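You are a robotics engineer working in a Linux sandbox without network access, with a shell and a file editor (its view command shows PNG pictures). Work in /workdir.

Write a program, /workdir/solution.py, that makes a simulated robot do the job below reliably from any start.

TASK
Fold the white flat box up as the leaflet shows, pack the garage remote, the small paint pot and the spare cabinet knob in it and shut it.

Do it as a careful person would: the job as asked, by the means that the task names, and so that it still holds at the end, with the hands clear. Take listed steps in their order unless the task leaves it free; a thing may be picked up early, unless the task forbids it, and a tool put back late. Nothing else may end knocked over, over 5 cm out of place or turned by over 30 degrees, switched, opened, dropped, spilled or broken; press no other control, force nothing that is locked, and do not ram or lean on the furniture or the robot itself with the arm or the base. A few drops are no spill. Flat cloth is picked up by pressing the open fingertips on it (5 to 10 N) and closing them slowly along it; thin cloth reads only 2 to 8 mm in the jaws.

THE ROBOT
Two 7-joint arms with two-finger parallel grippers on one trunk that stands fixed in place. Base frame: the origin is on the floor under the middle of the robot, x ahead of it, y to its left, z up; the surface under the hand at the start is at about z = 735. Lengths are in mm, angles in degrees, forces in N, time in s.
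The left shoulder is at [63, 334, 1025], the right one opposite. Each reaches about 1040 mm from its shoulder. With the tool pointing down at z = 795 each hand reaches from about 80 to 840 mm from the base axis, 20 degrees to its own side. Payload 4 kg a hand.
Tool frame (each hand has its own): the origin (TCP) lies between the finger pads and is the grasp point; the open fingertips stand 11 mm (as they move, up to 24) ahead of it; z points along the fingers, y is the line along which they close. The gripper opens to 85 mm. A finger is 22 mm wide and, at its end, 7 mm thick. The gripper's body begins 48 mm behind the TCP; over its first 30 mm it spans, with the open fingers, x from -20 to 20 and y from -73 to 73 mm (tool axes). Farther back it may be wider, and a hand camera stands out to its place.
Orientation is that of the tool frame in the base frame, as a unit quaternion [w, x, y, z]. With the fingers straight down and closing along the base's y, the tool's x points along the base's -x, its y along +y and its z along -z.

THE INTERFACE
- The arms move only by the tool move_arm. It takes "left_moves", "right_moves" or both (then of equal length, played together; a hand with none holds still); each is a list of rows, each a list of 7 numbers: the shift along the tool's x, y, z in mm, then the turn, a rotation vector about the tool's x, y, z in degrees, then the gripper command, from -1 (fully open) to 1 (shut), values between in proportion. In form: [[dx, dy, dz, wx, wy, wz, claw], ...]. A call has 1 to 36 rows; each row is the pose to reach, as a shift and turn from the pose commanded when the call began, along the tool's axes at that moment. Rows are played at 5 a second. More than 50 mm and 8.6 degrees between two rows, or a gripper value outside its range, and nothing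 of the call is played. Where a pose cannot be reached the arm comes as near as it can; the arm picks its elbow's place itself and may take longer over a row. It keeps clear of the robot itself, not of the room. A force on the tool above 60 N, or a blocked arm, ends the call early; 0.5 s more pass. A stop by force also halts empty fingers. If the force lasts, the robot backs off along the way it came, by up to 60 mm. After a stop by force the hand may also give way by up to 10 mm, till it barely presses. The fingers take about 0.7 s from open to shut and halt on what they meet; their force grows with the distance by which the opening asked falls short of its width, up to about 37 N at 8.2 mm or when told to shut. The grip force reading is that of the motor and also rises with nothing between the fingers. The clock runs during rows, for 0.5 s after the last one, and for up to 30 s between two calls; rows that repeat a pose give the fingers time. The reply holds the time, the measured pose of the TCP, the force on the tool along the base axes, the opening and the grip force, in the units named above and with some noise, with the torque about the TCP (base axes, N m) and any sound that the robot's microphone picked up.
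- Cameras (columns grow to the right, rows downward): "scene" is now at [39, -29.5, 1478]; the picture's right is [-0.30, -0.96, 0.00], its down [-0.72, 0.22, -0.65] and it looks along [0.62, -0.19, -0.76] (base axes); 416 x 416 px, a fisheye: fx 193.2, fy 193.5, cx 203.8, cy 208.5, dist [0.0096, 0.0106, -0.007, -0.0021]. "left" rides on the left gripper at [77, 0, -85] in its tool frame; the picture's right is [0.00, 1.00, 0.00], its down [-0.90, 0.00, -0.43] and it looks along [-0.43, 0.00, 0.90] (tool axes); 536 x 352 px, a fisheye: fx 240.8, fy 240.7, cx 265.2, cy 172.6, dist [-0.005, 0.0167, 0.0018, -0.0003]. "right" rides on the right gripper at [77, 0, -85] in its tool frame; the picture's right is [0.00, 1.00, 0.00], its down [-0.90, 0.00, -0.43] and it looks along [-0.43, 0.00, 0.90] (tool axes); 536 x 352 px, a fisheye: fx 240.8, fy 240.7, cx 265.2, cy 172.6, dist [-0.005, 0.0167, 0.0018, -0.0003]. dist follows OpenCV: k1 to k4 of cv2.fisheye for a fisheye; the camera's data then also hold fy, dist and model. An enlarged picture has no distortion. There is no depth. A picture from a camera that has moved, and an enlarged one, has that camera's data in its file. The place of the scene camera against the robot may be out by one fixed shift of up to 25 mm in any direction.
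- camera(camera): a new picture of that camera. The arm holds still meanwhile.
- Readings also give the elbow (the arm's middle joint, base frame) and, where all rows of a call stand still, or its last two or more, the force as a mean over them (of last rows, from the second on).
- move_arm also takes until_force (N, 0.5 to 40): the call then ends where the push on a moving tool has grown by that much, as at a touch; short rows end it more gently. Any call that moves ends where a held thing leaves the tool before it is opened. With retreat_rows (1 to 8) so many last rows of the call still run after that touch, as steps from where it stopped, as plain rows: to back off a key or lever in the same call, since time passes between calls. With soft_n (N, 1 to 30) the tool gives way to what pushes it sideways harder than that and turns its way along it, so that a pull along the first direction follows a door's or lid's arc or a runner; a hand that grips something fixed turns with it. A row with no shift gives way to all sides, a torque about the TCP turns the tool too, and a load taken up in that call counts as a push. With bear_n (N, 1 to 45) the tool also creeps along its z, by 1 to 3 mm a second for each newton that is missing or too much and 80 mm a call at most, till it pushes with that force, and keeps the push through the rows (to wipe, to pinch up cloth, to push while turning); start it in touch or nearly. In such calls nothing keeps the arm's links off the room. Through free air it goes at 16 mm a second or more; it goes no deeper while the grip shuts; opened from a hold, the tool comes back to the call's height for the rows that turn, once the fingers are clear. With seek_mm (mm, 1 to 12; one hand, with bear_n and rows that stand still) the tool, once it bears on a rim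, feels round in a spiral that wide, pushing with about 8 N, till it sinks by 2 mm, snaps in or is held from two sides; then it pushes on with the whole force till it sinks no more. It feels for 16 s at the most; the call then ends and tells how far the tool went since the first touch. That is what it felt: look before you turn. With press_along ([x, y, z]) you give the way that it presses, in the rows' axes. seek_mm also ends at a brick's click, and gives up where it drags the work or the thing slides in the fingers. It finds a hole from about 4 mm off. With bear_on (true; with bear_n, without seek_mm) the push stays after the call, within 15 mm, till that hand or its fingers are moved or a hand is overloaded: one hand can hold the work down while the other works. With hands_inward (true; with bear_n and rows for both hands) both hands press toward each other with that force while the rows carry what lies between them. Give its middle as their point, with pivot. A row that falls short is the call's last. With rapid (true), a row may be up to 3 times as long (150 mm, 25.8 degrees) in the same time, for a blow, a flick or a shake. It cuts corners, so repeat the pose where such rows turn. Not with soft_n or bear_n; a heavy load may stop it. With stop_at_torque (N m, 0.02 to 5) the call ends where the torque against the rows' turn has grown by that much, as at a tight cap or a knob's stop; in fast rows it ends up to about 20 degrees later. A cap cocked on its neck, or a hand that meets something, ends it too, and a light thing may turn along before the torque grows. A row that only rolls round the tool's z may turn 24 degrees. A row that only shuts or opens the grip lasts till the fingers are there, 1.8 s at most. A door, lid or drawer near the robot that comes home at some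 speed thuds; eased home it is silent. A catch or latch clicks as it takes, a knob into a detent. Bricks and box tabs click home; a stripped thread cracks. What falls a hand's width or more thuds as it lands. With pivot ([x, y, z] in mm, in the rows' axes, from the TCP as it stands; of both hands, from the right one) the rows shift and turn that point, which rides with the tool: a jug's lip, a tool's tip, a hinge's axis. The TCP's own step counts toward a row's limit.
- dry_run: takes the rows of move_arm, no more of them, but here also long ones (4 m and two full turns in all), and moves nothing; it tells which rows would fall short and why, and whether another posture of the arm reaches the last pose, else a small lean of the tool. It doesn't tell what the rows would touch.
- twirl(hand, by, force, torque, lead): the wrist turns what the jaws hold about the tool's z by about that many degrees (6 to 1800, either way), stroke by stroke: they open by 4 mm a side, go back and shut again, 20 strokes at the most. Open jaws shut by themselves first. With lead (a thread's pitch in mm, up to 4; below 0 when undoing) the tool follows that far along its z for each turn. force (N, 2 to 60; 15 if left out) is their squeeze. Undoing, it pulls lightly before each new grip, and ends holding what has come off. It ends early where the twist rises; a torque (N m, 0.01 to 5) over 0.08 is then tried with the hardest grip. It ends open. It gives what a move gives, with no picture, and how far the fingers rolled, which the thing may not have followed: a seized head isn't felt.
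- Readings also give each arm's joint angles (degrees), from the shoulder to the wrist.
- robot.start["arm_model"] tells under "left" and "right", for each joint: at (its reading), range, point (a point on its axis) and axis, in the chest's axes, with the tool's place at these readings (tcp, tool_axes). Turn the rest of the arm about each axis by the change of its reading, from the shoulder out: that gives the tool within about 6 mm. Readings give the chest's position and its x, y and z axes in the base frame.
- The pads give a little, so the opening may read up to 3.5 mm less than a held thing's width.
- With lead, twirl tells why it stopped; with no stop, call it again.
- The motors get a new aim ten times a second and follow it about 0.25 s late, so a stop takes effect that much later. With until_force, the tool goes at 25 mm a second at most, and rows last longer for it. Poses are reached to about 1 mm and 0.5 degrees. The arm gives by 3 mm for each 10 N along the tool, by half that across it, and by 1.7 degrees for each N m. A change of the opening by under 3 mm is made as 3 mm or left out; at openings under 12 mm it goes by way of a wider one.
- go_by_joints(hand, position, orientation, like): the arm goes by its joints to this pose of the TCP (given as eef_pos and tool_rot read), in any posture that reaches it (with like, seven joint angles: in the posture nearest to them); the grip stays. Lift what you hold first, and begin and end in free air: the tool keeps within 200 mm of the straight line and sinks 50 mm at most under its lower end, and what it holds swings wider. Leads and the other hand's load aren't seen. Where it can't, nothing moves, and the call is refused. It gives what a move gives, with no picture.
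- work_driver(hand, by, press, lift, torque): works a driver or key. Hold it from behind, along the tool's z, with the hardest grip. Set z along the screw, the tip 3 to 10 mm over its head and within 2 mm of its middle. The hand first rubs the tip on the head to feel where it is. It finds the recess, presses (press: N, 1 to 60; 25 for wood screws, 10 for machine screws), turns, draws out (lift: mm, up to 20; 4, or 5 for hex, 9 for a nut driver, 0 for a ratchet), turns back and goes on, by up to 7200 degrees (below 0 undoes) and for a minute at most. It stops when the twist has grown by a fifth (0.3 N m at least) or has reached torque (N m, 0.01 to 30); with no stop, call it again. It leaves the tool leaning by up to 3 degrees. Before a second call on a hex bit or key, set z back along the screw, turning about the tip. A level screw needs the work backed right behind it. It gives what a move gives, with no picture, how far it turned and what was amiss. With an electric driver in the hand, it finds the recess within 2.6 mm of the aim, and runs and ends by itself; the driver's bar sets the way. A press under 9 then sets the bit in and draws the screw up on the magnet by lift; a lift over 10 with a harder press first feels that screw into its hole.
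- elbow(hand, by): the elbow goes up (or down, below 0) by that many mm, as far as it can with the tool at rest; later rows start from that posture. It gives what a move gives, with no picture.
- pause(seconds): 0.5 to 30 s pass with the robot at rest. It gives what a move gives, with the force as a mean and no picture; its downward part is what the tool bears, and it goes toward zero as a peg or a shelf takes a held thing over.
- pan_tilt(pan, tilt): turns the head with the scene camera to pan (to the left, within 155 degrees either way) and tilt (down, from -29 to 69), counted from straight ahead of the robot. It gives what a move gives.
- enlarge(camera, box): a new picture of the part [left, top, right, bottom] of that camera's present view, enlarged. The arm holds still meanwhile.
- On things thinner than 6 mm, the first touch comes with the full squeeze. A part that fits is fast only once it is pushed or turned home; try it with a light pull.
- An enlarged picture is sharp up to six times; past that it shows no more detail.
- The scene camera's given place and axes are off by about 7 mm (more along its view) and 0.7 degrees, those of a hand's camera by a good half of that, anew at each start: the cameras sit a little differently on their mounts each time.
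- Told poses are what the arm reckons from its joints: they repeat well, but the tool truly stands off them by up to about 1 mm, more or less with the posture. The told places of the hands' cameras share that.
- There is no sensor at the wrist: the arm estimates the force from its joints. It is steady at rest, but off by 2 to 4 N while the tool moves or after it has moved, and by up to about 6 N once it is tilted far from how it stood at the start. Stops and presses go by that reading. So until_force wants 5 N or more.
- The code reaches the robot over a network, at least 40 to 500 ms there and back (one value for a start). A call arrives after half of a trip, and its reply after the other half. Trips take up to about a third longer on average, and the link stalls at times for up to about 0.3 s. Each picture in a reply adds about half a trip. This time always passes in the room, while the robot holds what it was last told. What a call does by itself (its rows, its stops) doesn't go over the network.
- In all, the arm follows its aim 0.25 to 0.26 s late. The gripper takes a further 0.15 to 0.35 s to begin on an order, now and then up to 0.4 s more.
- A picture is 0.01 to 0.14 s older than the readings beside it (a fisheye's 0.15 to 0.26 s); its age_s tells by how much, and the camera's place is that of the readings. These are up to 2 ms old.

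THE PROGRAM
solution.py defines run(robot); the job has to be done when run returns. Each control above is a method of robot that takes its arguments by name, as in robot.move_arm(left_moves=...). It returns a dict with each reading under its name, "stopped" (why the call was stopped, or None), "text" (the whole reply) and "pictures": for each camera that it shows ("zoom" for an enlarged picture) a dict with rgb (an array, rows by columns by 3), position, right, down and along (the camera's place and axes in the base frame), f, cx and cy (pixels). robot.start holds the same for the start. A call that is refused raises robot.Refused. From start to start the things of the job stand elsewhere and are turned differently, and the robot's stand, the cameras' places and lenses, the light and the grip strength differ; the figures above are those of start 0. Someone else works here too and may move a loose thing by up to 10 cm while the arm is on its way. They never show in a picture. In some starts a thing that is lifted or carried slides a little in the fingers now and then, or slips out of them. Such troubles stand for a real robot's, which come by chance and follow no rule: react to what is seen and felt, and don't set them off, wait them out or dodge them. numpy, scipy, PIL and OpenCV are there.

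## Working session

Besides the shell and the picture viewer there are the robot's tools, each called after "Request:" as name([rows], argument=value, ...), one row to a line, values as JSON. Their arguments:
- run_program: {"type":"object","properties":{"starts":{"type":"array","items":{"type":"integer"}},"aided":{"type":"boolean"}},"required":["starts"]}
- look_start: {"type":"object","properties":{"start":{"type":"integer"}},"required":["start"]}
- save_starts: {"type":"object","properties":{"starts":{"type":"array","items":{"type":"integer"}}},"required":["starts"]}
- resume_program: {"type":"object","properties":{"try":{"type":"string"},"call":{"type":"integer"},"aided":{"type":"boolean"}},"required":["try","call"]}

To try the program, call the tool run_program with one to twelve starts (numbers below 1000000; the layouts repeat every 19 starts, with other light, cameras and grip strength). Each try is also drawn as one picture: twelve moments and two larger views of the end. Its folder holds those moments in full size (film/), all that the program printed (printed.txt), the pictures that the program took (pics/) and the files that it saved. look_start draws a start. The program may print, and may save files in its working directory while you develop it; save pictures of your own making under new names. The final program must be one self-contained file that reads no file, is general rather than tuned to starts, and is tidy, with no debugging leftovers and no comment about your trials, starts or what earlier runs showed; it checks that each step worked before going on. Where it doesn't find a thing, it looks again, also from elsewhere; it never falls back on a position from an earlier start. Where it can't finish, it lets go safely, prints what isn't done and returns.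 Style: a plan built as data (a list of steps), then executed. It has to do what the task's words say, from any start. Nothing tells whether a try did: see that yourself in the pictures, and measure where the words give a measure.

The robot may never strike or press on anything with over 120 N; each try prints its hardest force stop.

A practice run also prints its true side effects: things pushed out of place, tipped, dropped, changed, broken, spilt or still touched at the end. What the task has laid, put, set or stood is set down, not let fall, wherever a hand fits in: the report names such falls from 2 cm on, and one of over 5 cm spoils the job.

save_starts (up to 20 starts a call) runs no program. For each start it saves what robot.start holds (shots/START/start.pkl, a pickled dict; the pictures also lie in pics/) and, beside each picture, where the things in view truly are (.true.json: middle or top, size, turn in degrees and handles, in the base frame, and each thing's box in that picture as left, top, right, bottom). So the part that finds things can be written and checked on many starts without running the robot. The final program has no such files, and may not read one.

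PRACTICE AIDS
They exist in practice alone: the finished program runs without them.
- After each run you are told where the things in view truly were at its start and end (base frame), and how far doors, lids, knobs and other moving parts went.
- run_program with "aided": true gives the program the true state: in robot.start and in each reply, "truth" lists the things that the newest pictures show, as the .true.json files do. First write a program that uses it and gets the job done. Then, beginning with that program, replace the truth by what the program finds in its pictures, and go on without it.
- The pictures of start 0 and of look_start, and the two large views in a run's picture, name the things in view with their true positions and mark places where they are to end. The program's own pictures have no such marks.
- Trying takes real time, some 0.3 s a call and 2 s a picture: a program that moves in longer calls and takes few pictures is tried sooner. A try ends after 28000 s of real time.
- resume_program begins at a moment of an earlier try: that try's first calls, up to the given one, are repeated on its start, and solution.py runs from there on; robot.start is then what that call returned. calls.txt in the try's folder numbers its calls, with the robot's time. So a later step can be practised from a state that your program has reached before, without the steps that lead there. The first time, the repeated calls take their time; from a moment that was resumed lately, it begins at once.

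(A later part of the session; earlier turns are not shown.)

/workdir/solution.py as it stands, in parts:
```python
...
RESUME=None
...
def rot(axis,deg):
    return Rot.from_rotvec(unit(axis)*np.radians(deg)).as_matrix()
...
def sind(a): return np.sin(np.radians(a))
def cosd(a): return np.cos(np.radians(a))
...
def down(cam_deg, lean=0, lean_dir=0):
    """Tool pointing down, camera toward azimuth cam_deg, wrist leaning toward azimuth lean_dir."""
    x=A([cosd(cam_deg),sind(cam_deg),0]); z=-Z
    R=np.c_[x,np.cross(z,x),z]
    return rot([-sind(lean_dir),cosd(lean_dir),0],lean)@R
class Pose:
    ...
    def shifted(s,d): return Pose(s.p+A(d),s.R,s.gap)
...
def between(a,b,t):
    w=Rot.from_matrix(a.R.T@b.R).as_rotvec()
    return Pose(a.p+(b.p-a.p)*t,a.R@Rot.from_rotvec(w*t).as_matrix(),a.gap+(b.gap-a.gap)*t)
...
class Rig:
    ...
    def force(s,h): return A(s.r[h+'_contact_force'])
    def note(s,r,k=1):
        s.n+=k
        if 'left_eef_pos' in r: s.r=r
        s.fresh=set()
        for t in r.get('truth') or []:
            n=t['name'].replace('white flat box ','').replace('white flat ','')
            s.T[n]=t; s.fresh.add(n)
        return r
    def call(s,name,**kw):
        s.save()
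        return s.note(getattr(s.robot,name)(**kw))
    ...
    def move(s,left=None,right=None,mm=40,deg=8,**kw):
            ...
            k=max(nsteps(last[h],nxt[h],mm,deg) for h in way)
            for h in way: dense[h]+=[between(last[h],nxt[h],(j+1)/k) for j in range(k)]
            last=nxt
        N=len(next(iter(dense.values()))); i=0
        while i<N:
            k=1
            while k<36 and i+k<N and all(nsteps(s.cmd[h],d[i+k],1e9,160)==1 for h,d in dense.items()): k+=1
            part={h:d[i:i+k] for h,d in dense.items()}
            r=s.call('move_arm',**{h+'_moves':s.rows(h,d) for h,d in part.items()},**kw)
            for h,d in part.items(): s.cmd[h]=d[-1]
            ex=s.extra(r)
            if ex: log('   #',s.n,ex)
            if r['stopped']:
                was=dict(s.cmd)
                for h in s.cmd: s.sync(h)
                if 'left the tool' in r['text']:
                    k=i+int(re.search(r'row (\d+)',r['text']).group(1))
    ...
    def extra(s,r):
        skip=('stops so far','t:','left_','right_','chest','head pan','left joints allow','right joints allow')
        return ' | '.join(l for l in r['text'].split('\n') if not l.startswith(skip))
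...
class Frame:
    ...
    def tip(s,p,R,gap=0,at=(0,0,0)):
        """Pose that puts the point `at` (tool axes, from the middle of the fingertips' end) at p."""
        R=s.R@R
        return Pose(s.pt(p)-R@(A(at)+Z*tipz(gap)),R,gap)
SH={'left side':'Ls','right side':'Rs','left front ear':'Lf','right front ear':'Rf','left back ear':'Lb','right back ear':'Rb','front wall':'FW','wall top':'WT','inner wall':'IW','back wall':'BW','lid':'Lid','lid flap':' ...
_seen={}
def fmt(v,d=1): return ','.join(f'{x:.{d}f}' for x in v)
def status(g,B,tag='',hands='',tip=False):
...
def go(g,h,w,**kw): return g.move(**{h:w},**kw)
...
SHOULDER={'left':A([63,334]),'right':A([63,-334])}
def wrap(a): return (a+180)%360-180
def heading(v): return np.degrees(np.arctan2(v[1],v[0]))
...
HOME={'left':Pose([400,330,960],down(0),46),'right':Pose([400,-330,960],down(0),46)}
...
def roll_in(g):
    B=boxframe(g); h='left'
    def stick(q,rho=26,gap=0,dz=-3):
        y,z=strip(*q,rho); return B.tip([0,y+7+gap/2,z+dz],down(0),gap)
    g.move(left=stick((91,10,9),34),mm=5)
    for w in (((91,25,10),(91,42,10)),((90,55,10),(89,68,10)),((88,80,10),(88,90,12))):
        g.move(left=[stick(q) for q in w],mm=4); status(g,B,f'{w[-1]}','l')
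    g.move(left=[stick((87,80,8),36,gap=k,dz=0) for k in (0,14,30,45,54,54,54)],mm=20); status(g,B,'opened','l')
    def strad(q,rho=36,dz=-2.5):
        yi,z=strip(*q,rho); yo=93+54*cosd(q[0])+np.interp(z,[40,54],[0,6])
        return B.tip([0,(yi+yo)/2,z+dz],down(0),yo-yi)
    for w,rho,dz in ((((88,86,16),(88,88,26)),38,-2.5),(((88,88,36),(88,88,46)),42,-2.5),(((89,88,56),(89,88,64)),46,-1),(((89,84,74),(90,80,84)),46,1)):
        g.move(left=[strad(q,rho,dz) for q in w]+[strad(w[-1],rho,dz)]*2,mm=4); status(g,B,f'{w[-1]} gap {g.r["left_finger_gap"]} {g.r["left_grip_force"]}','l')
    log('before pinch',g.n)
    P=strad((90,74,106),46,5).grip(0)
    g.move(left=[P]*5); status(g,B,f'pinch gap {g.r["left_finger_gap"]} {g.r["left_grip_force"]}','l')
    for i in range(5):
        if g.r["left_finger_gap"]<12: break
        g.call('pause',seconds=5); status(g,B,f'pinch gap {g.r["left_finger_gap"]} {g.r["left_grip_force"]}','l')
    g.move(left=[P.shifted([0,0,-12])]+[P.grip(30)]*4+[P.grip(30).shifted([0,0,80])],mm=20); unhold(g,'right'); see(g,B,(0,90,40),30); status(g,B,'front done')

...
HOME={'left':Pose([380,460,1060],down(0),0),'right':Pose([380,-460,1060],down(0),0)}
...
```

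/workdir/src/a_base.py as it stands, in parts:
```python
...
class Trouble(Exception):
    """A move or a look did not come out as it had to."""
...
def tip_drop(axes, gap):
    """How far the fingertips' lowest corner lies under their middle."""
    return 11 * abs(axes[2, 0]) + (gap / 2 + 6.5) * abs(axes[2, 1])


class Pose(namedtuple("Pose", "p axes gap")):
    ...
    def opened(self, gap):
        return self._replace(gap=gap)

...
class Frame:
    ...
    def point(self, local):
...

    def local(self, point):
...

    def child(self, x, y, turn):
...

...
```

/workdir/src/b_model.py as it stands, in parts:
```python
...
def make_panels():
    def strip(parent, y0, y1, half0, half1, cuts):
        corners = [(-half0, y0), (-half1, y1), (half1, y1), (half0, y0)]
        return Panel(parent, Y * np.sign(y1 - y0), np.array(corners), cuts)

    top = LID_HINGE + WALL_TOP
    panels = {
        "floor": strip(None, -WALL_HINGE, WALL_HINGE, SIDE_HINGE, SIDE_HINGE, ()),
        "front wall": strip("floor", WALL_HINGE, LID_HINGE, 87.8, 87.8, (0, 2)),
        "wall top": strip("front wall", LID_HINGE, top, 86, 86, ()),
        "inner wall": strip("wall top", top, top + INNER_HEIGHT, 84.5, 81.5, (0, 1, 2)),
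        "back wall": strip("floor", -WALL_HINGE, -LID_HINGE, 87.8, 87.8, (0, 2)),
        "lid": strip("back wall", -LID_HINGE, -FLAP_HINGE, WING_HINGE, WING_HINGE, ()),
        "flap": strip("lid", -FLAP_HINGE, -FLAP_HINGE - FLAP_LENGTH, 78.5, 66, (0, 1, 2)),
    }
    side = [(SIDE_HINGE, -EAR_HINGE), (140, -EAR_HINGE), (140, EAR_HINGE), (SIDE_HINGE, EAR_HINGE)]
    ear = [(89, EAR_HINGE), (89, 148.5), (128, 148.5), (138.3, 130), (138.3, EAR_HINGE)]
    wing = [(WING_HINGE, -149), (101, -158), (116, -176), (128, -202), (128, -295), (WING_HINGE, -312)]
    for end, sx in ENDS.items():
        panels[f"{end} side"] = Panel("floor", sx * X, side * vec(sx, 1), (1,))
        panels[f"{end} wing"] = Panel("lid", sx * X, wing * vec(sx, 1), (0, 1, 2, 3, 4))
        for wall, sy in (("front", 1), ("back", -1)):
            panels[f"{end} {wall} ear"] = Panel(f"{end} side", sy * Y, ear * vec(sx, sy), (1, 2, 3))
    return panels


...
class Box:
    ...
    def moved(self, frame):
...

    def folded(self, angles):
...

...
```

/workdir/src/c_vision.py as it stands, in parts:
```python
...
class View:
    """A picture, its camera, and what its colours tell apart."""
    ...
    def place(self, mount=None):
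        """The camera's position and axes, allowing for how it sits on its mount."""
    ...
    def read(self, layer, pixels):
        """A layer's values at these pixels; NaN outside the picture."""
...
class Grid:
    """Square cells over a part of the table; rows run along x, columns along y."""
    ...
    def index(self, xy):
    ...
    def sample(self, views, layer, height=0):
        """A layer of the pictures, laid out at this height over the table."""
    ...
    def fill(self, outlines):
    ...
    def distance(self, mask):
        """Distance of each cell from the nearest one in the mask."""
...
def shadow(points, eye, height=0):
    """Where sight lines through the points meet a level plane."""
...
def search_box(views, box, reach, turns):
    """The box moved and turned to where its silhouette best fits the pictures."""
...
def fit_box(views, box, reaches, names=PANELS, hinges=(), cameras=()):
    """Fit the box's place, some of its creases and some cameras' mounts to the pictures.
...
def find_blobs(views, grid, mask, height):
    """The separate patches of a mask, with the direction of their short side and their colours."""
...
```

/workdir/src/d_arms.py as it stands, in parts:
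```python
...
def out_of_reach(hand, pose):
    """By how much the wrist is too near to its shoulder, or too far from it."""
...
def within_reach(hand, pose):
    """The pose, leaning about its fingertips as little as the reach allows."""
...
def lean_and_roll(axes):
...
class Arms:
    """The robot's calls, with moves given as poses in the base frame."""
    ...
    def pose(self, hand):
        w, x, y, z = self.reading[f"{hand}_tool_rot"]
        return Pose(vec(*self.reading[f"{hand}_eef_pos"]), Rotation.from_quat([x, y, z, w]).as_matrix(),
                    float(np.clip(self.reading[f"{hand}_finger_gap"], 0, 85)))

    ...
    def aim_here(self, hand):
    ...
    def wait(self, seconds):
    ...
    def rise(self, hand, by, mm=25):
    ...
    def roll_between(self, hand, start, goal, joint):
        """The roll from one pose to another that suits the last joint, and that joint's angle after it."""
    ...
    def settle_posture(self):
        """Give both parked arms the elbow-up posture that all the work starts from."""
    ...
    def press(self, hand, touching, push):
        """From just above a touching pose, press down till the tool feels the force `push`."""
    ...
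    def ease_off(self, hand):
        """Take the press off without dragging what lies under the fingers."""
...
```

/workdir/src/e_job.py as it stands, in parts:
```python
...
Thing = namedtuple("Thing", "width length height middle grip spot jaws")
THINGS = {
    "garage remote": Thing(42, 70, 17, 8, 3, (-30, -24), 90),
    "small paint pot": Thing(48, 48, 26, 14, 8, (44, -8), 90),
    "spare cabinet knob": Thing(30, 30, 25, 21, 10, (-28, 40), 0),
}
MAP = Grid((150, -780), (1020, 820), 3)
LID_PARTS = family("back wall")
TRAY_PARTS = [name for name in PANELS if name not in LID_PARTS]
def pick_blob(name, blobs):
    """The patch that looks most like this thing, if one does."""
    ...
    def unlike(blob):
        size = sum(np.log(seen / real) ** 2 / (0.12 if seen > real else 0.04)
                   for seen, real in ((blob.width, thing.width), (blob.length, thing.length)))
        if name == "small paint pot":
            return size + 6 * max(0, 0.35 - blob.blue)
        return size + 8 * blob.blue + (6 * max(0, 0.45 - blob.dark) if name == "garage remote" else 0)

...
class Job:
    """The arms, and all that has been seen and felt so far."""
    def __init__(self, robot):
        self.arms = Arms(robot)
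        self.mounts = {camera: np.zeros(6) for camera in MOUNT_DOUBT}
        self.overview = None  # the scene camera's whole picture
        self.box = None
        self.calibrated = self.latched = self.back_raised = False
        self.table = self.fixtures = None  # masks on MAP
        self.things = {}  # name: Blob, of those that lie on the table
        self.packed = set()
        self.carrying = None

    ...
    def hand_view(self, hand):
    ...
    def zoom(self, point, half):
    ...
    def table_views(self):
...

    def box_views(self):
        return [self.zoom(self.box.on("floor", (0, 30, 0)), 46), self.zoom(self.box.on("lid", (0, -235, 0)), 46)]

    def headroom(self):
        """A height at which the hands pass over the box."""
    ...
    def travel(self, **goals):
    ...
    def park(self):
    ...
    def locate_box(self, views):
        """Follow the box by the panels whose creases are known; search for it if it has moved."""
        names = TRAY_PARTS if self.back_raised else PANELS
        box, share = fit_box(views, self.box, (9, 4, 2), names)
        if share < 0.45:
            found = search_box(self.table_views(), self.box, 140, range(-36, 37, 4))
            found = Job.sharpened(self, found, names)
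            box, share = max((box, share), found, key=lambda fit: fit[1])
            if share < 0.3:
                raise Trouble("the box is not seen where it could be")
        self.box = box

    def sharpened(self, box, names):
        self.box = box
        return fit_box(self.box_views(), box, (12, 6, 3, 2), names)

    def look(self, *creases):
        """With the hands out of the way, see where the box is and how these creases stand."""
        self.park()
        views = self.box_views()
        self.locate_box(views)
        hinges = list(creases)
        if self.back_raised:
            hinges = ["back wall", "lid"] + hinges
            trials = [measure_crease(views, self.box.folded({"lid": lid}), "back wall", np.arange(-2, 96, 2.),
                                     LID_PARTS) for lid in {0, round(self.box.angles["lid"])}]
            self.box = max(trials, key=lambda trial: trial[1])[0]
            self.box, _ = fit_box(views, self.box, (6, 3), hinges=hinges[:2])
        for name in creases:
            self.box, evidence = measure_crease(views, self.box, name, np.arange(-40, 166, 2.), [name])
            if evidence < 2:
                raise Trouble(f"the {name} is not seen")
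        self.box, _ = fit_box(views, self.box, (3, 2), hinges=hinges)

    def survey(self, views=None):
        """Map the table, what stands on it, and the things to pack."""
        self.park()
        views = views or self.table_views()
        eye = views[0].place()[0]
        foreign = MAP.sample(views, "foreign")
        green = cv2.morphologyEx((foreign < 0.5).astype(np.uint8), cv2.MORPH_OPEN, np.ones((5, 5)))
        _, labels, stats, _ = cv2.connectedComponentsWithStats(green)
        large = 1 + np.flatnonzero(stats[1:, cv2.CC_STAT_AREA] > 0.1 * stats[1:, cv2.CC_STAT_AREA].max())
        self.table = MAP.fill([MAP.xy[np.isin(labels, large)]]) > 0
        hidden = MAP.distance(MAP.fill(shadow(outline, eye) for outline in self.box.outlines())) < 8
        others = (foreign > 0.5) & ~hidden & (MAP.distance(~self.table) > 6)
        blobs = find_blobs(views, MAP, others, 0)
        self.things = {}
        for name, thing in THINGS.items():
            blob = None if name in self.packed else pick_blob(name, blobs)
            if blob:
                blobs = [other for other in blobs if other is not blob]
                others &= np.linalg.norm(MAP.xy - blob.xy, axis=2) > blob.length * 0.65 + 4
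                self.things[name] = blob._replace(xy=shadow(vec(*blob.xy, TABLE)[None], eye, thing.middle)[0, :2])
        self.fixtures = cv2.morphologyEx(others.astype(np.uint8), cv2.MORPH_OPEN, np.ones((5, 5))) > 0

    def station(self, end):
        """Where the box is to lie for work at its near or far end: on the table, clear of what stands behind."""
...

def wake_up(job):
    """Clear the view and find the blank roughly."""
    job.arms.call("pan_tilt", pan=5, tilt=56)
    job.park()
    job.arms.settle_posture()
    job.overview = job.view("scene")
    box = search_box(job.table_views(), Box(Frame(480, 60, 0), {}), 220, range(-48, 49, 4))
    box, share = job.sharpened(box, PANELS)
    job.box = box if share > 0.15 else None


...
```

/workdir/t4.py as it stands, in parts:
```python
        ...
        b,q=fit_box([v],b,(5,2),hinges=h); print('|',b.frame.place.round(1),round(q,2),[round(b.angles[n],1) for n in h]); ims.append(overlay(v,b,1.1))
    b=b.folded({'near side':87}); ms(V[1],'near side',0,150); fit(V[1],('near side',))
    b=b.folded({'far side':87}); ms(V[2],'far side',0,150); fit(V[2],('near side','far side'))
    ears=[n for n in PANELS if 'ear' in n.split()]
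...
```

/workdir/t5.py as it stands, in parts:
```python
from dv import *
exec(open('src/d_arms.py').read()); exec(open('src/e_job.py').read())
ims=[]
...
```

View /workdir/v/a.png

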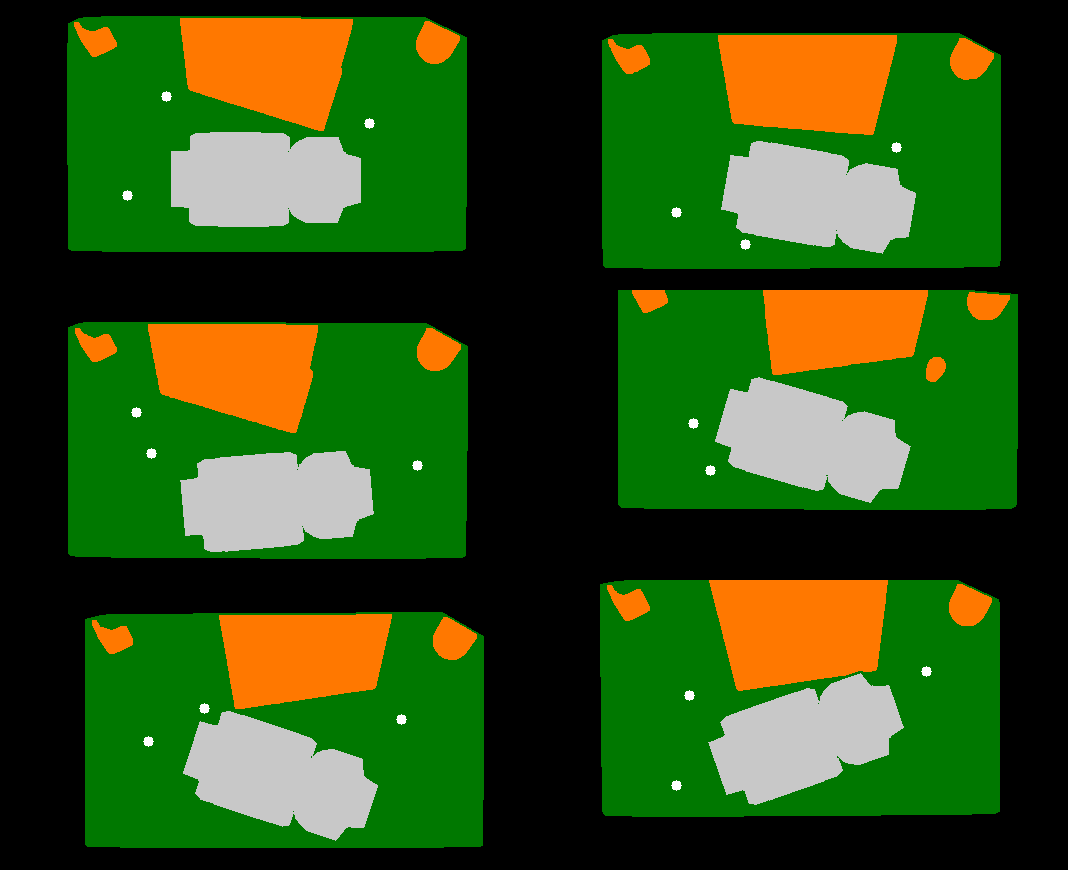

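```bash
cd /workdir; python - <<'E'
s=open('src/e_job.py').read()
s=s.replace('Thing(48, 48, 26, 14, 8,','Thing(48, 48, 26, 20, 8,')
s=s.replace('''        size = sum(np.log(seen / real) ** 2 / (0.12 if seen > real else 0.04)
                   for seen, real in ((blob.width, thing.width), (blob.length, thing.length)))
''','''        size = sum((excess / (thing.width / 2 if excess > 0 else 7)) ** 2
                   for excess in (blob.width - thing.width - 3, blob.length - thing.length - 3))
''')
s=s.replace('''            found = search_box(self.table_views(), self.box, 140, range(-36, 37, 4))
            found = Job.sharpened(self, found, names)
            box, share = max((box, share), found, key=lambda fit: fit[1])
            if share < 0.3:
                raise Trouble("the box is not seen where it could be")
        self.box = box

    def sharpened(self, box, names):
        self.box = box
        return fit_box(self.box_views(), box, (12, 6, 3, 2), names)
''','''            found = search_box(self.table_views(), self.box, 140, range(-36, 37, 4))
            views[:] = self.box_views(found)
            box, share = max((box, share), fit_box(views, found, (12, 6, 3, 2), names), key=lambda fit: fit[1])
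            if share < 0.3:
                raise Trouble("the box is not seen where it could be")
        self.box = box
''')
s=s.replace('''    def box_views(self):
        return [self.zoom(self.box.on("floor", (0, 30, 0)), 46), self.zoom(self.box.on("lid", (0, -235, 0)), 46)]''','''    def box_views(self, box):
        return [self.zoom(box.on("floor", (0, 30, 0)), 46), self.zoom(box.on("lid", (0, -235, 0)), 46)]''')
s=s.replace('''        views = self.box_views()
        self.locate_box''','''        views = self.box_views(self.box)
        self.locate_box''')
s=s.replace('''        hidden = MAP.distance(MAP.fill(shadow(outline, eye) for outline in self.box.outlines())) < 8
        others = (foreign > 0.5) & ~hidden & (MAP.distance(~self.table) > 6)
''','''        others = (foreign > 0.5) & (self.from_box(MAP, eye) > 8) & (MAP.distance(~self.table) > 6)
''')
s=s.replace('''    def survey(self, views=None):''','''    def from_box(self, grid, eye, height=0):
        """Distance of each cell from the box's silhouette."""
        return grid.distance(grid.fill(shadow(outline, eye, height) for outline in self.box.outlines()))

    def survey(self):''').replace("views = views or self.table_views()","views = self.table_views()")
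s=s[:s.index('def wake_up')]+'''def clear_view(job):
    job.arms.call("pan_tilt", pan=5, tilt=56)
    job.park()
    job.arms.settle_posture()
    job.overview = job.view("scene")


def find_blank(job):
    """See the blank from the head and from several hand poses: that tells its true place,
    and how each camera sits on its mount."""
    job.park()
    rough = search_box(job.table_views(), Box(Frame(480, 60, 0), {}), 240, range(-60, 61, 4))
    before, share = fit_box(job.box_views(rough), rough, (12, 6, 3, 2))
    if share < 0.1:
        raise Trouble("the blank is not seen")
    views = []
    for hand, stops in (("left", ((20, 0), (100, 90), (-50, -90))), ("right", ((-180, 0), (-120, 90), (-250, -90)))):
        for y, camera in stops:
            pose = before.frame.pose((0, y, 140), down(camera - before.frame.turn))
            job.arms.travel({hand: within_reach(hand, pose)}, 150)
            views.append(job.hand_view(hand))
        job.arms.park(150)
    scene = job.box_views(before)
    after, _ = fit_box(scene, before, (12, 6, 3, 2))
    if np.abs(after.frame.place - before.frame.place).max() > 3:
        raise Trouble("the blank was moved meanwhile")
    box, share = fit_box(views, search_box(views[:1], after, 48, (-2, 0, 2)), (14, 7, 3, 2), cameras=HANDS)
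    middle = (0, -80, 0)
    job.mounts["scene"][:3] += (box.frame.point(middle) - after.frame.point(middle)) @ scene[0].place()[1]
    box, _ = fit_box(views + scene, box, (6, 4, 2, 2), cameras=tuple(MOUNT_DOUBT))
    if share < 0.35 or fit_box(scene, box, (2,))[1] < 0.6:
        job.mounts.update({camera: np.zeros(6) for camera in MOUNT_DOUBT})
        raise Trouble("the cameras do not agree on the blank")
    job.box = box
    job.survey()


'''
s=s.replace("self.calibrated = self.latched","self.latched")
open('src/e_job.py','w').write(s)
E
cat > src/f_things.py <<'E'
# ------------------------------------------------------------ moving things

def see_thing(job, name, hand, xy):
    """Look at a place on the table from above; the thing's patch, if it is near there."""
    thing, grid = THINGS[name], Grid(xy - 150, xy + 150, 1)
    camera = heading(xy - SHOULDER[hand])
    over = Frame(*xy, camera).pose((-35, 0, 120), down(0), 85)
    if clearance(job, over) < 10:
        over = over.shifted(170 * Z)
    job.arms.travel({hand: within_reach(hand, over)}, max(job.headroom(), over.p[2] - TABLE))
    view = job.hand_view(hand)
    mask = (grid.sample([view], "foreign", thing.middle) > 0.5) & (job.from_box(grid, view.place()[0], thing.middle) > 4)
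    return pick_blob(name, find_blobs([view], grid, mask, thing.middle))


def hand_for(job, xy):
    return "left" if xy[1] > job.box.frame.origin[1] - 60 else "right"


def find_thing(job, name):
    """Find a thing on the table with the head, then with a hand; failing that, sweep the table with the hands."""
    job.survey()
    places = [job.things[name].xy] if name in job.things else []
    middle = MAP.xy[job.table].mean(axis=0)
    places += [middle + (x, y) for y in (430, 250, -300, -470) for x in (-190, 30)]
    for xy in places:
        hand = hand_for(job, xy)
        blob = see_thing(job, name, hand, xy)
        if blob and np.linalg.norm(blob.xy - xy) > 40:
            blob = see_thing(job, name, hand, blob.xy)
        if blob:
            job.things[name] = blob
            return hand, blob
        job.park()
    raise Trouble(f"the {name} is not seen on the table")


def clearance(job, pose):
    """Room between the gripper's body or camera and what stands on the table."""
    body = [(0, 73, -50), (0, -73, -50), (95, 25, -90), (95, -25, -90), (-58, 0, -95), (0, 0, -200)]
    return MAP.at(MAP.distance(job.fixtures), pose.p + np.array(body) @ pose.axes.T).min()


def choose_grasp(job, name, hand, blob, jaws_after):
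    """The grasp across the thing's short side, and the tool axes for setting it down with the jaws
    along `jaws_after` (None: as they were), that leave the most room and suit the arm."""
    thing, arms = THINGS[name], job.arms
    period = 180 if thing.length > thing.width else 30 if name == "small paint pot" else 90
    neighbours = [(other.xy, other.length / 2) for key, other in job.things.items() if key != name]
    off_card = MAP.distance(MAP.fill(job.box.outlines()))
    options = []
    for camera in blob.across + 90 + np.arange(0, 360, period):
        for pitch, roll in ((0, 0), (12, 0), (-12, 0), (24, 0), (-24, 0), (0, 8), (0, -8), (15, 8), (15, -8),
                            (-15, 8), (-15, -8)):
            axes = down(camera) @ rot(Y, pitch) @ rot(X, roll)
            height = max(thing.grip, 2 + tip_drop(axes, thing.width))
            along = axes[:, 2] * vec(1, 1, 0) * 8
            pose = Frame(*blob.xy, 0).pose(along + height * Z, axes, thing.width)
            fingers = [blob.xy + side * (thing.width / 2 + 14) * axes[:2, 1] for side in (-1, 1)]
            room = min([MAP.at(off_card, fingers).min() + 12]
                       + [np.linalg.norm(finger - xy) - radius for finger in fingers for xy, radius in neighbours])
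            joint = arms.roll_between(hand, arms.aim[hand], pose, arms.reading[f"{hand}_joint angles"][6])[1]
            cost = (abs(pitch) + 3 * abs(roll) + 3 * out_of_reach(hand, pose) + 4 * max(0, 22 - room)
                    + max(0, 45 - clearance(job, pose)) + max(0, abs(joint) - 140) + abs(joint) / 40)
            options.append((cost, pose, camera, pitch))
    _, pose, camera, pitch = min(options, key=lambda option: option[0])
    if jaws_after is not None:
        turns = jaws_after + vec(90, -90)
        camera = max(turns, key=lambda turn: cosd(turn) + 0.5 * cosd(turn - camera))
    return pose, down(camera) @ rot(Y, pitch)


def holding(job, hand, name):
    return job.arms.reading[f"{hand}_finger_gap"] > THINGS[name].width - 6.5


def carry_way(job, start, goal, name, lid):
    """The way from one point to another, by a corner if that keeps clearer of what is in between."""
    blocked = job.fixtures | (MAP.distance(~job.table) < 1)
    if lid:
        blocked |= MAP.fill(outline for part, outline in zip(PANELS, job.box.outlines()) if part in LID_PARTS) > 0
    room = MAP.distance(blocked)
    corners = MAP.xy[::7, ::7].reshape(-1, 1, 2)
    t = np.linspace(0, 1, 14)[:, None]
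    cost = 0
    for end in (start, goal):
        length = np.linalg.norm(corners[:, 0] - end, axis=1)
        tight = np.maximum(0, 95 - MAP.at(room, end + (corners - end) * t))
        cost = cost + length * (1 + (tight ** 2).mean(axis=1) / 150)
    return [start, corners[cost.argmin(), 0], goal]


def pick_up(job, name, hand, grasp):
    arms, thing = job.arms, THINGS[name]
    wide = grasp.opened(min(85, thing.width + 26))
    job.travel(**{hand: wide.shifted(45 * Z)})
    if arms.go(hand, wide, mm=5, until_force=9):
        arms.rise(hand, 60)
        raise Trouble(f"a finger met something beside the {name}")
    arms.go(hand, grasp.opened(thing.width + 10), *[grasp.opened(thing.width - 9)] * 5)
    job.carrying = hand, name
    arms.rise(hand, 12, mm=4)
    check_hold(job)


def check_hold(job):
    hand, name = job.carrying
    if not holding(job, hand, name):
        job.carrying = None
        job.arms.go(hand, job.arms.aim[hand].opened(THINGS[name].width + 8).shifted(70 * Z), mm=20)
        raise Trouble(f"the {name} is not in the fingers")


def set_down(job, height):
    """Lower the held thing till it bears, at about this height of the TCP, and let go of it."""
    (hand, name), arms = job.carrying, job.arms
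    aim = arms.aim[hand]
    arms.go(hand, aim.shifted(min(0, height + 14 - aim.p[2]) * Z), mm=10, until_force=12)
    arms.go(hand, aim.shifted((height - 8 - aim.p[2]) * Z), mm=1.5, until_force=5)
    rest = arms.pose(hand).p[2]
    job.carrying = None
    free = arms.aim[hand].opened(THINGS[name].width + 12)
    arms.go(hand, *[free] * 5, free.shifted(20 * Z), mm=8)
    arms.rise(hand, 70)
    return rest - height


def carry(job, hand, name, grasp, axes, way, heights):
    """Take the held thing along a way, turning it to the given tool axes meanwhile;
    `heights` is how far over the table its base goes at each point."""
    arms, start = job.arms, job.arms.aim[hand]
    offset = (grasp.p - vec(*way[0], TABLE)) @ grasp.axes
    end = Pose(vec(*way[-1], TABLE) + axes @ offset, axes, start.gap)
    roll, _ = arms.roll_between(hand, start, end, arms.reading[f"{hand}_joint angles"][6])
    (lean0, roll0), (lean1, _) = lean_and_roll(start.axes), lean_and_roll(axes)
    gone = np.cumsum([0, *np.linalg.norm(np.diff(way, axis=0), axis=1) + 1e-3])
    for k in range(1, len(way)):
        poses = []
        for s in np.linspace(gone[k - 1], gone[k], 5):
            t = s / gone[-1]
            turned = rot(lean0 + (lean1 - lean0) * t, 1) @ down(roll0 + roll * t)
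            base = vec(*(np.interp(s, gone, np.array(way)[:, i]) for i in (0, 1)), TABLE + heights[k])
            poses.append(Pose(base + turned @ offset, turned, start.gap))
        arms.go(hand, *poses, mm=24)
        check_hold(job)
    return end.p[2]


def work_area(job):
    """Where the blank and the fingers will pass, as a mask on MAP."""
    blank = Box(job.box.frame, {})
    stations = [job.station(end) for end in ENDS]
    outlines = [outline for t in np.linspace(0, 1, 9) for outline in
                blank.moved(Frame(*(blank.frame.place + (stations[0].place - blank.frame.place) * t))).outlines()]
    area = MAP.distance(MAP.fill(outlines)) < 14
    for half, back, front in ((185, -325, 170), (115, -405, 245), (45, -450, 260)):
        corners = [(x, y, 0) for x in (-half, half) for y in (back, front)]
        area |= MAP.fill([np.concatenate([station.point(corners) for station in stations])]) > 0
    return area


def in_the_way(job):
    room = MAP.distance(work_area(job))
    return [name for name, blob in job.things.items() if MAP.at(room, blob.xy)[0] < blob.length / 2]


def make_room(job):
    """Move the things that lie in the work area to the nearest free places."""
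    for name in in_the_way(job):
        hand, blob = find_thing(job, name)
        grasp, axes = choose_grasp(job, name, hand, blob, None)
        reach = np.linalg.norm(MAP.xy - SHOULDER[hand], axis=2)
        free = ((MAP.distance(work_area(job)) > blob.length / 2 + 18) & (MAP.distance(~job.table) > 75)
                & (MAP.distance(job.fixtures) > 115) & (reach > 310) & (reach < 640))
        for other, patch in job.things.items():
            if other != name:
                free &= np.linalg.norm(MAP.xy - patch.xy, axis=2) > 105
        if not free.any():
            raise Trouble(f"there is no free place for the {name}")
        spot = MAP.xy[free][np.linalg.norm(MAP.xy[free] - blob.xy, axis=1).argmin()]
        pick_up(job, name, hand, grasp)
        set_down(job, carry(job, hand, name, grasp, axes, carry_way(job, blob.xy, spot, name, False), (0, 34, 34)))
    job.look()
    job.survey()


def pack(job, name):
    """Carry a thing low to the box, lift it over the wall and set it down on its spot."""
    thing, frame = THINGS[name], job.box.frame
    hand, blob = find_thing(job, name)
    grasp, axes = choose_grasp(job, name, hand, blob, frame.turn + thing.jaws)
    gate = frame.point((0, 165, 0) if frame.local(vec(*blob.xy, TABLE))[1] > 0 else (160, 0, 0))[:2]
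    way = carry_way(job, blob.xy, gate, name, True) + [frame.point((*thing.spot, 0))[:2]]
    pick_up(job, name, hand, grasp)
    miss = set_down(job, carry(job, hand, name, grasp, axes, way, (0, 34, 34, 72)) + CARD)
    if miss < 14:
        job.packed.add(name)
    job.look()


E
cat > src/g_fold.py <<'E'
# ------------------------------------------------------------------- folding

def slide(job, goal):
    """Draw the box to a place with fingertips pressed on it."""
    arms, start = job.arms, job.box.frame
    if job.back_raised:
        grips = {"left": ((0, -10), down(0), 50)}
        goal = Frame(*goal.origin[:2], start.turn)
    else:
        grips = {"left": ((0, 177 if job.box.angles["front wall"] < 5 else 10), down(0, 10, 90), 0),
                 "right": ((0, -340), down(0, 10, 270), 0)}
    way = [Frame(*(start.place + (goal.place - start.place) * t)) for t in np.linspace(0, 1, 7)]

    def at(hand, frame, height):
        xy, axes, gap = grips[hand]
        pose = within_reach(hand, frame.pose((*xy, CARD), axes, gap))
        return pose.shifted((height + tip_drop(pose.axes, gap)) * Z)

    job.travel(**{hand: at(hand, start, 25) for hand in grips})
    arms.move({hand: [at(hand, start, 4)] for hand in grips}, mm=12)
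    arms.move({hand: [at(hand, start, -4.5)] for hand in grips}, mm=3)
    arms.move({hand: [at(hand, frame, -4.5) for frame in way] for hand in grips}, mm=8)
    arms.move({hand: [arms.aim[hand]._replace(p=arms.pose(hand).p + up * Z) for up in (2, 30)] for hand in grips},
              mm=10)
    job.look()


def take_station(job, end):
    """Bring the box to where this end of it can be worked on."""
    for _ in range(4):
        goal = job.station(end)
        off = goal.local(job.box.frame.origin)
        if abs(off[0]) < 7 and abs(off[1]) < 20 and (job.back_raised or abs(job.box.frame.turn) < 2.5):
            return
        slide(job, goal)
    raise Trouble("the box does not come to its place")


def hold(job, hand, xy, axes, gap, newtons, height=CARD, sideways=(0, 0)):
    """Hold the box down with fingertips."""
    touching = job.box.frame.pose((*xy, height + tip_drop(axes, gap)), axes, gap)
    job.travel(**{hand: touching.shifted(25 * Z)})
    job.arms.press(hand, touching, job.box.frame.axes @ (*sideways, newtons))


def unhold(job, hand):
    job.arms.ease_off(hand)
    job.arms.rise(hand, 30)


class Rim:
    """Poses of two fingers, side by side, at a panel's free edge.

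    The frame has its origin under the hinge and x toward the middle of the blank.
    `first` tells which finger meets the edge first, `flip` turns the hand's camera inward."""

    def __init__(self, frame, length, gap, y=0, first=1, flip=False):
        self.frame, self.length, self.gap, self.y, self.first, self.flip = frame, length, gap, y, first, flip

    def corner(self, finger):
        """The lower edge of a finger's inner face (finger 1, -1, or 0 for between them), in tool axes."""
        return vec(-11, finger * self.first * (self.gap / 2 + 6), 0) * (-1 if self.flip else 1)

    def pose(self, x, z, yaw=0, roll=0, lean=0, finger=0):
        axes = rot(Z, yaw * self.first) @ rot(X, roll * self.first) @ down(0 if self.flip else 180, lean, 180)
        y = self.y + finger * self.first * (self.gap / 2 + 6)
        return self.frame.pose((x, y, z), axes, self.gap, self.corner(finger))

    def edge(self, angle):
        """x and z of the free edge, on the outer face."""
        return vec(-self.length * cosd(angle) - CARD / 2 * sind(angle),
                   CARD / 2 + self.length * sind(angle) - CARD / 2 * cosd(angle))

    def behind(self, angle, depth=14, lean=None):
        """Fingers against the outer face, their ends this far below the edge."""
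        lean = np.clip(75 - angle, -15, 20) if lean is None else lean
        slope = max(angle, 90 - lean)
        return self.pose(*self.edge(angle) + depth * vec(cosd(slope), -sind(slope)), lean=lean)

    def on_top(self, angle, table):
        """Finger ends on the edge of a panel that leans far inward: their height sets its angle."""
        return self.pose(*self.edge(angle) + (9, table))


def lift_edge(job, hand, rim, push, angle):
    """Get both fingers under a panel.  One presses on the cut edge and lifts it by friction,
    the other slips under it.  Returns the height at which the fingers felt the table."""
    arms, x, table = job.arms, -rim.length, 0.8

    def first_finger(x, z):
        return rim.pose(x, z, -5, 0, 1, 1)

    def felt():
        return rim.frame.local(arms.pose(hand).opened(rim.gap).tip(rim.corner(1)))

    job.travel(**{hand: first_finger(x - 8, 25)})
    arms.go(hand, first_finger(x - 8, 3), mm=10)
    if angle * rim.length < 400:
        free = arms.force(hand)
        arms.go(hand, first_finger(x - 4, 1.8), first_finger(x + 1, 1.8), mm=3)
        x, z = x + 0.4 * push, table - 2.5
        for _ in range(4):
            arms.go(hand, first_finger(x - 0.4 * push, z), first_finger(x, z), mm=3)
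            missing = push + ((arms.force(hand) - free) @ rim.frame.axes)[0]
            if missing < 1.5:
                break
            x += min(5, 1.1 * missing)
            z -= 2 * max(0, felt()[2] - table)
        if missing > push / 2 or felt()[0] > 9 - rim.length:
            raise Trouble("the finger does not feel the panel's edge")
        arms.go(hand, rim.pose(x, table + 5, -5, 3, 1, 1), rim.pose(x, table + 10, -5, 7, 3, 1),
                rim.pose(x, table + 10, 0, 7, 3, 1), rim.pose(x, table + 3, 4, 7, 3, -1), mm=3)
    else:
        x += 6
        arms.go(hand, rim.pose(x - 14, 4, 4, 7, 9, -1))
    inward = ((0, 6, 9), (1, 10, 16), (2.5, 14, 22), (4, 18, 22), (6, 21, 22), (9, 23, 22), (12, 24, 22))
    arms.go(hand, *[rim.pose(x + dx * SIDE_HEIGHT / rim.length, z, 4 * (1 - i / 7), 7 * (1 - i / 7), lean, -1)
                    for i, (dx, z, lean) in enumerate(inward)], mm=6)
    return table


def overfold(job, hand, rim, name, angle, seconds, y_after):
    """Lift a panel and bend it well past upright for a while, as it springs back."""
    arms, y_before = job.arms, rim.y
    table = lift_edge(job, hand, rim, 12, job.box.angles[name])
    way = []
    for step in range(55, min(int(angle) + 4, 126), 5):
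        rim.y = np.interp(step, [70, 105], [y_before, y_after])
        way.append(rim.behind(step, np.interp(step, [90, 130], [17, 12])))
    back = way[::-2]
    if angle > 125:
        pressed = [rim.on_top(step, table) for step in np.linspace(128, angle, 4)]
        way += [rim.behind(130, 4, -6)] + pressed
        back = pressed[::-1] + [rim.on_top(step, table) for step in (115, 100, 85)]
    arms.go(hand, *way, mm=8)
    if angle > 125:
        for _ in range(2):
            arms.go(hand, arms.aim[hand].shifted((way[-1].p - arms.pose(hand).p) * Z), mm=3)
            arms.wait(seconds // 2)
    else:
        arms.wait(seconds)
    arms.go(hand, *back, mm=12)
    arms.rise(hand, 40)


def raise_side(job, end, attempt):
    name, sx = f"{end} side", ENDS[end]
    take_station(job, end)
    hold(job, "right", (0, -50), down(270, 30, 270), 40, 32, sideways=(-3, 0))
    rim = Rim(job.box.frame.child(sx * SIDE_HINGE, 0, 90 + sx * 90), SIDE_HEIGHT, 46, sx * 21, sx, flip=True)
    overfold(job, "left", rim, name, 140.5 + 2 * attempt * (job.box.angles[name] > 70), 40, -sx * 40)
    unhold(job, "right")
    job.box = job.box.folded({name: 87})
    job.look(name)
    for _ in range(6):
        if job.box.angles[name] > 100:  # its ears are wedged on the walls, and creep free
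            job.arms.wait(30)
            job.look(name)
    job.look(f"{end} front ear", f"{end} back ear")


def turn_ear(job, end, wall, attempt):
    """Pinch an ear from above and swing it in, well past square."""
    name, sx, sy, arms = f"{end} {wall} ear", ENDS[end], 1 if wall == "front" else -1, job.arms
    hand, holder = ("left", "right") if wall == "front" else ("right", "left")
    if end == "near" or abs(job.box.frame.origin[0] - job.station("far").origin[0]) > 40:
        take_station(job, end)
    hold(job, holder, (0, -200 if wall == "front" else 150), down(-sy * 90, 20, -sy * 90), 0, 15)

    def pinch(angle, gap, height=26):
        along = vec(-sx * sind(angle), sy * cosd(angle), 0)
        return job.box.frame.pose(vec(sx * SIDE_HINGE, sy * EAR_HINGE, height) + 44 * along,
                                  down(heading(-sx * along)), gap)

    now = job.box.angles[name]
    start, top = max(now, 0), 165 + 2 * attempt * (now > 70)
    outward = job.box.frame.axes @ (sx * X) * 44 * sind(start - now)
    job.travel(**{hand: pinch(start, 50, 70).shifted(outward)})
    arms.go(hand, pinch(start, 50).shifted(outward), mm=12)
    arms.go(hand, pinch(start, 20).shifted(outward / 2), *[pinch(start, 0)] * 4, mm=12)
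    if not 1.2 < arms.reading[f"{hand}_finger_gap"] < 7:
        raise Trouble(f"the {name} is not between the fingers")
    arms.go(hand, *[pinch(angle, 0) for angle in np.linspace(start, top, 30)])
    arms.wait(10 if wall == "front" else 15)
    arms.go(hand, *[pinch(angle, 0) for angle in np.linspace(top, 95, 10)], pinch(95, 20), *[pinch(95, 30)] * 3,
            pinch(95, 30, 75), mm=20)
    unhold(job, holder)
    job.box = job.box.folded({name: 93})
    job.look(name)


def inner_wall_point(front, top, inner, depth):
    """Y and Z of the inner wall's outer face, this far from its crease, at these three crease angles."""
    def way(angle):
        return vec(cosd(angle), sind(angle))

    return (vec(WALL_HINGE, CARD / 2) + WALL_HEIGHT * way(front) + WALL_TOP * way(front + top)
            + depth * way(front + top + inner) + CARD / 2 * way(front + top + inner - 90))


def raise_front(job):
    """Stand the front wall up with the inner wall straight above it."""
    arms, frame = job.arms, job.box.frame
    rim = Rim(frame.child(0, WALL_HINGE, -90), WALL_HEIGHT + WALL_TOP + INNER_HEIGHT, 30)
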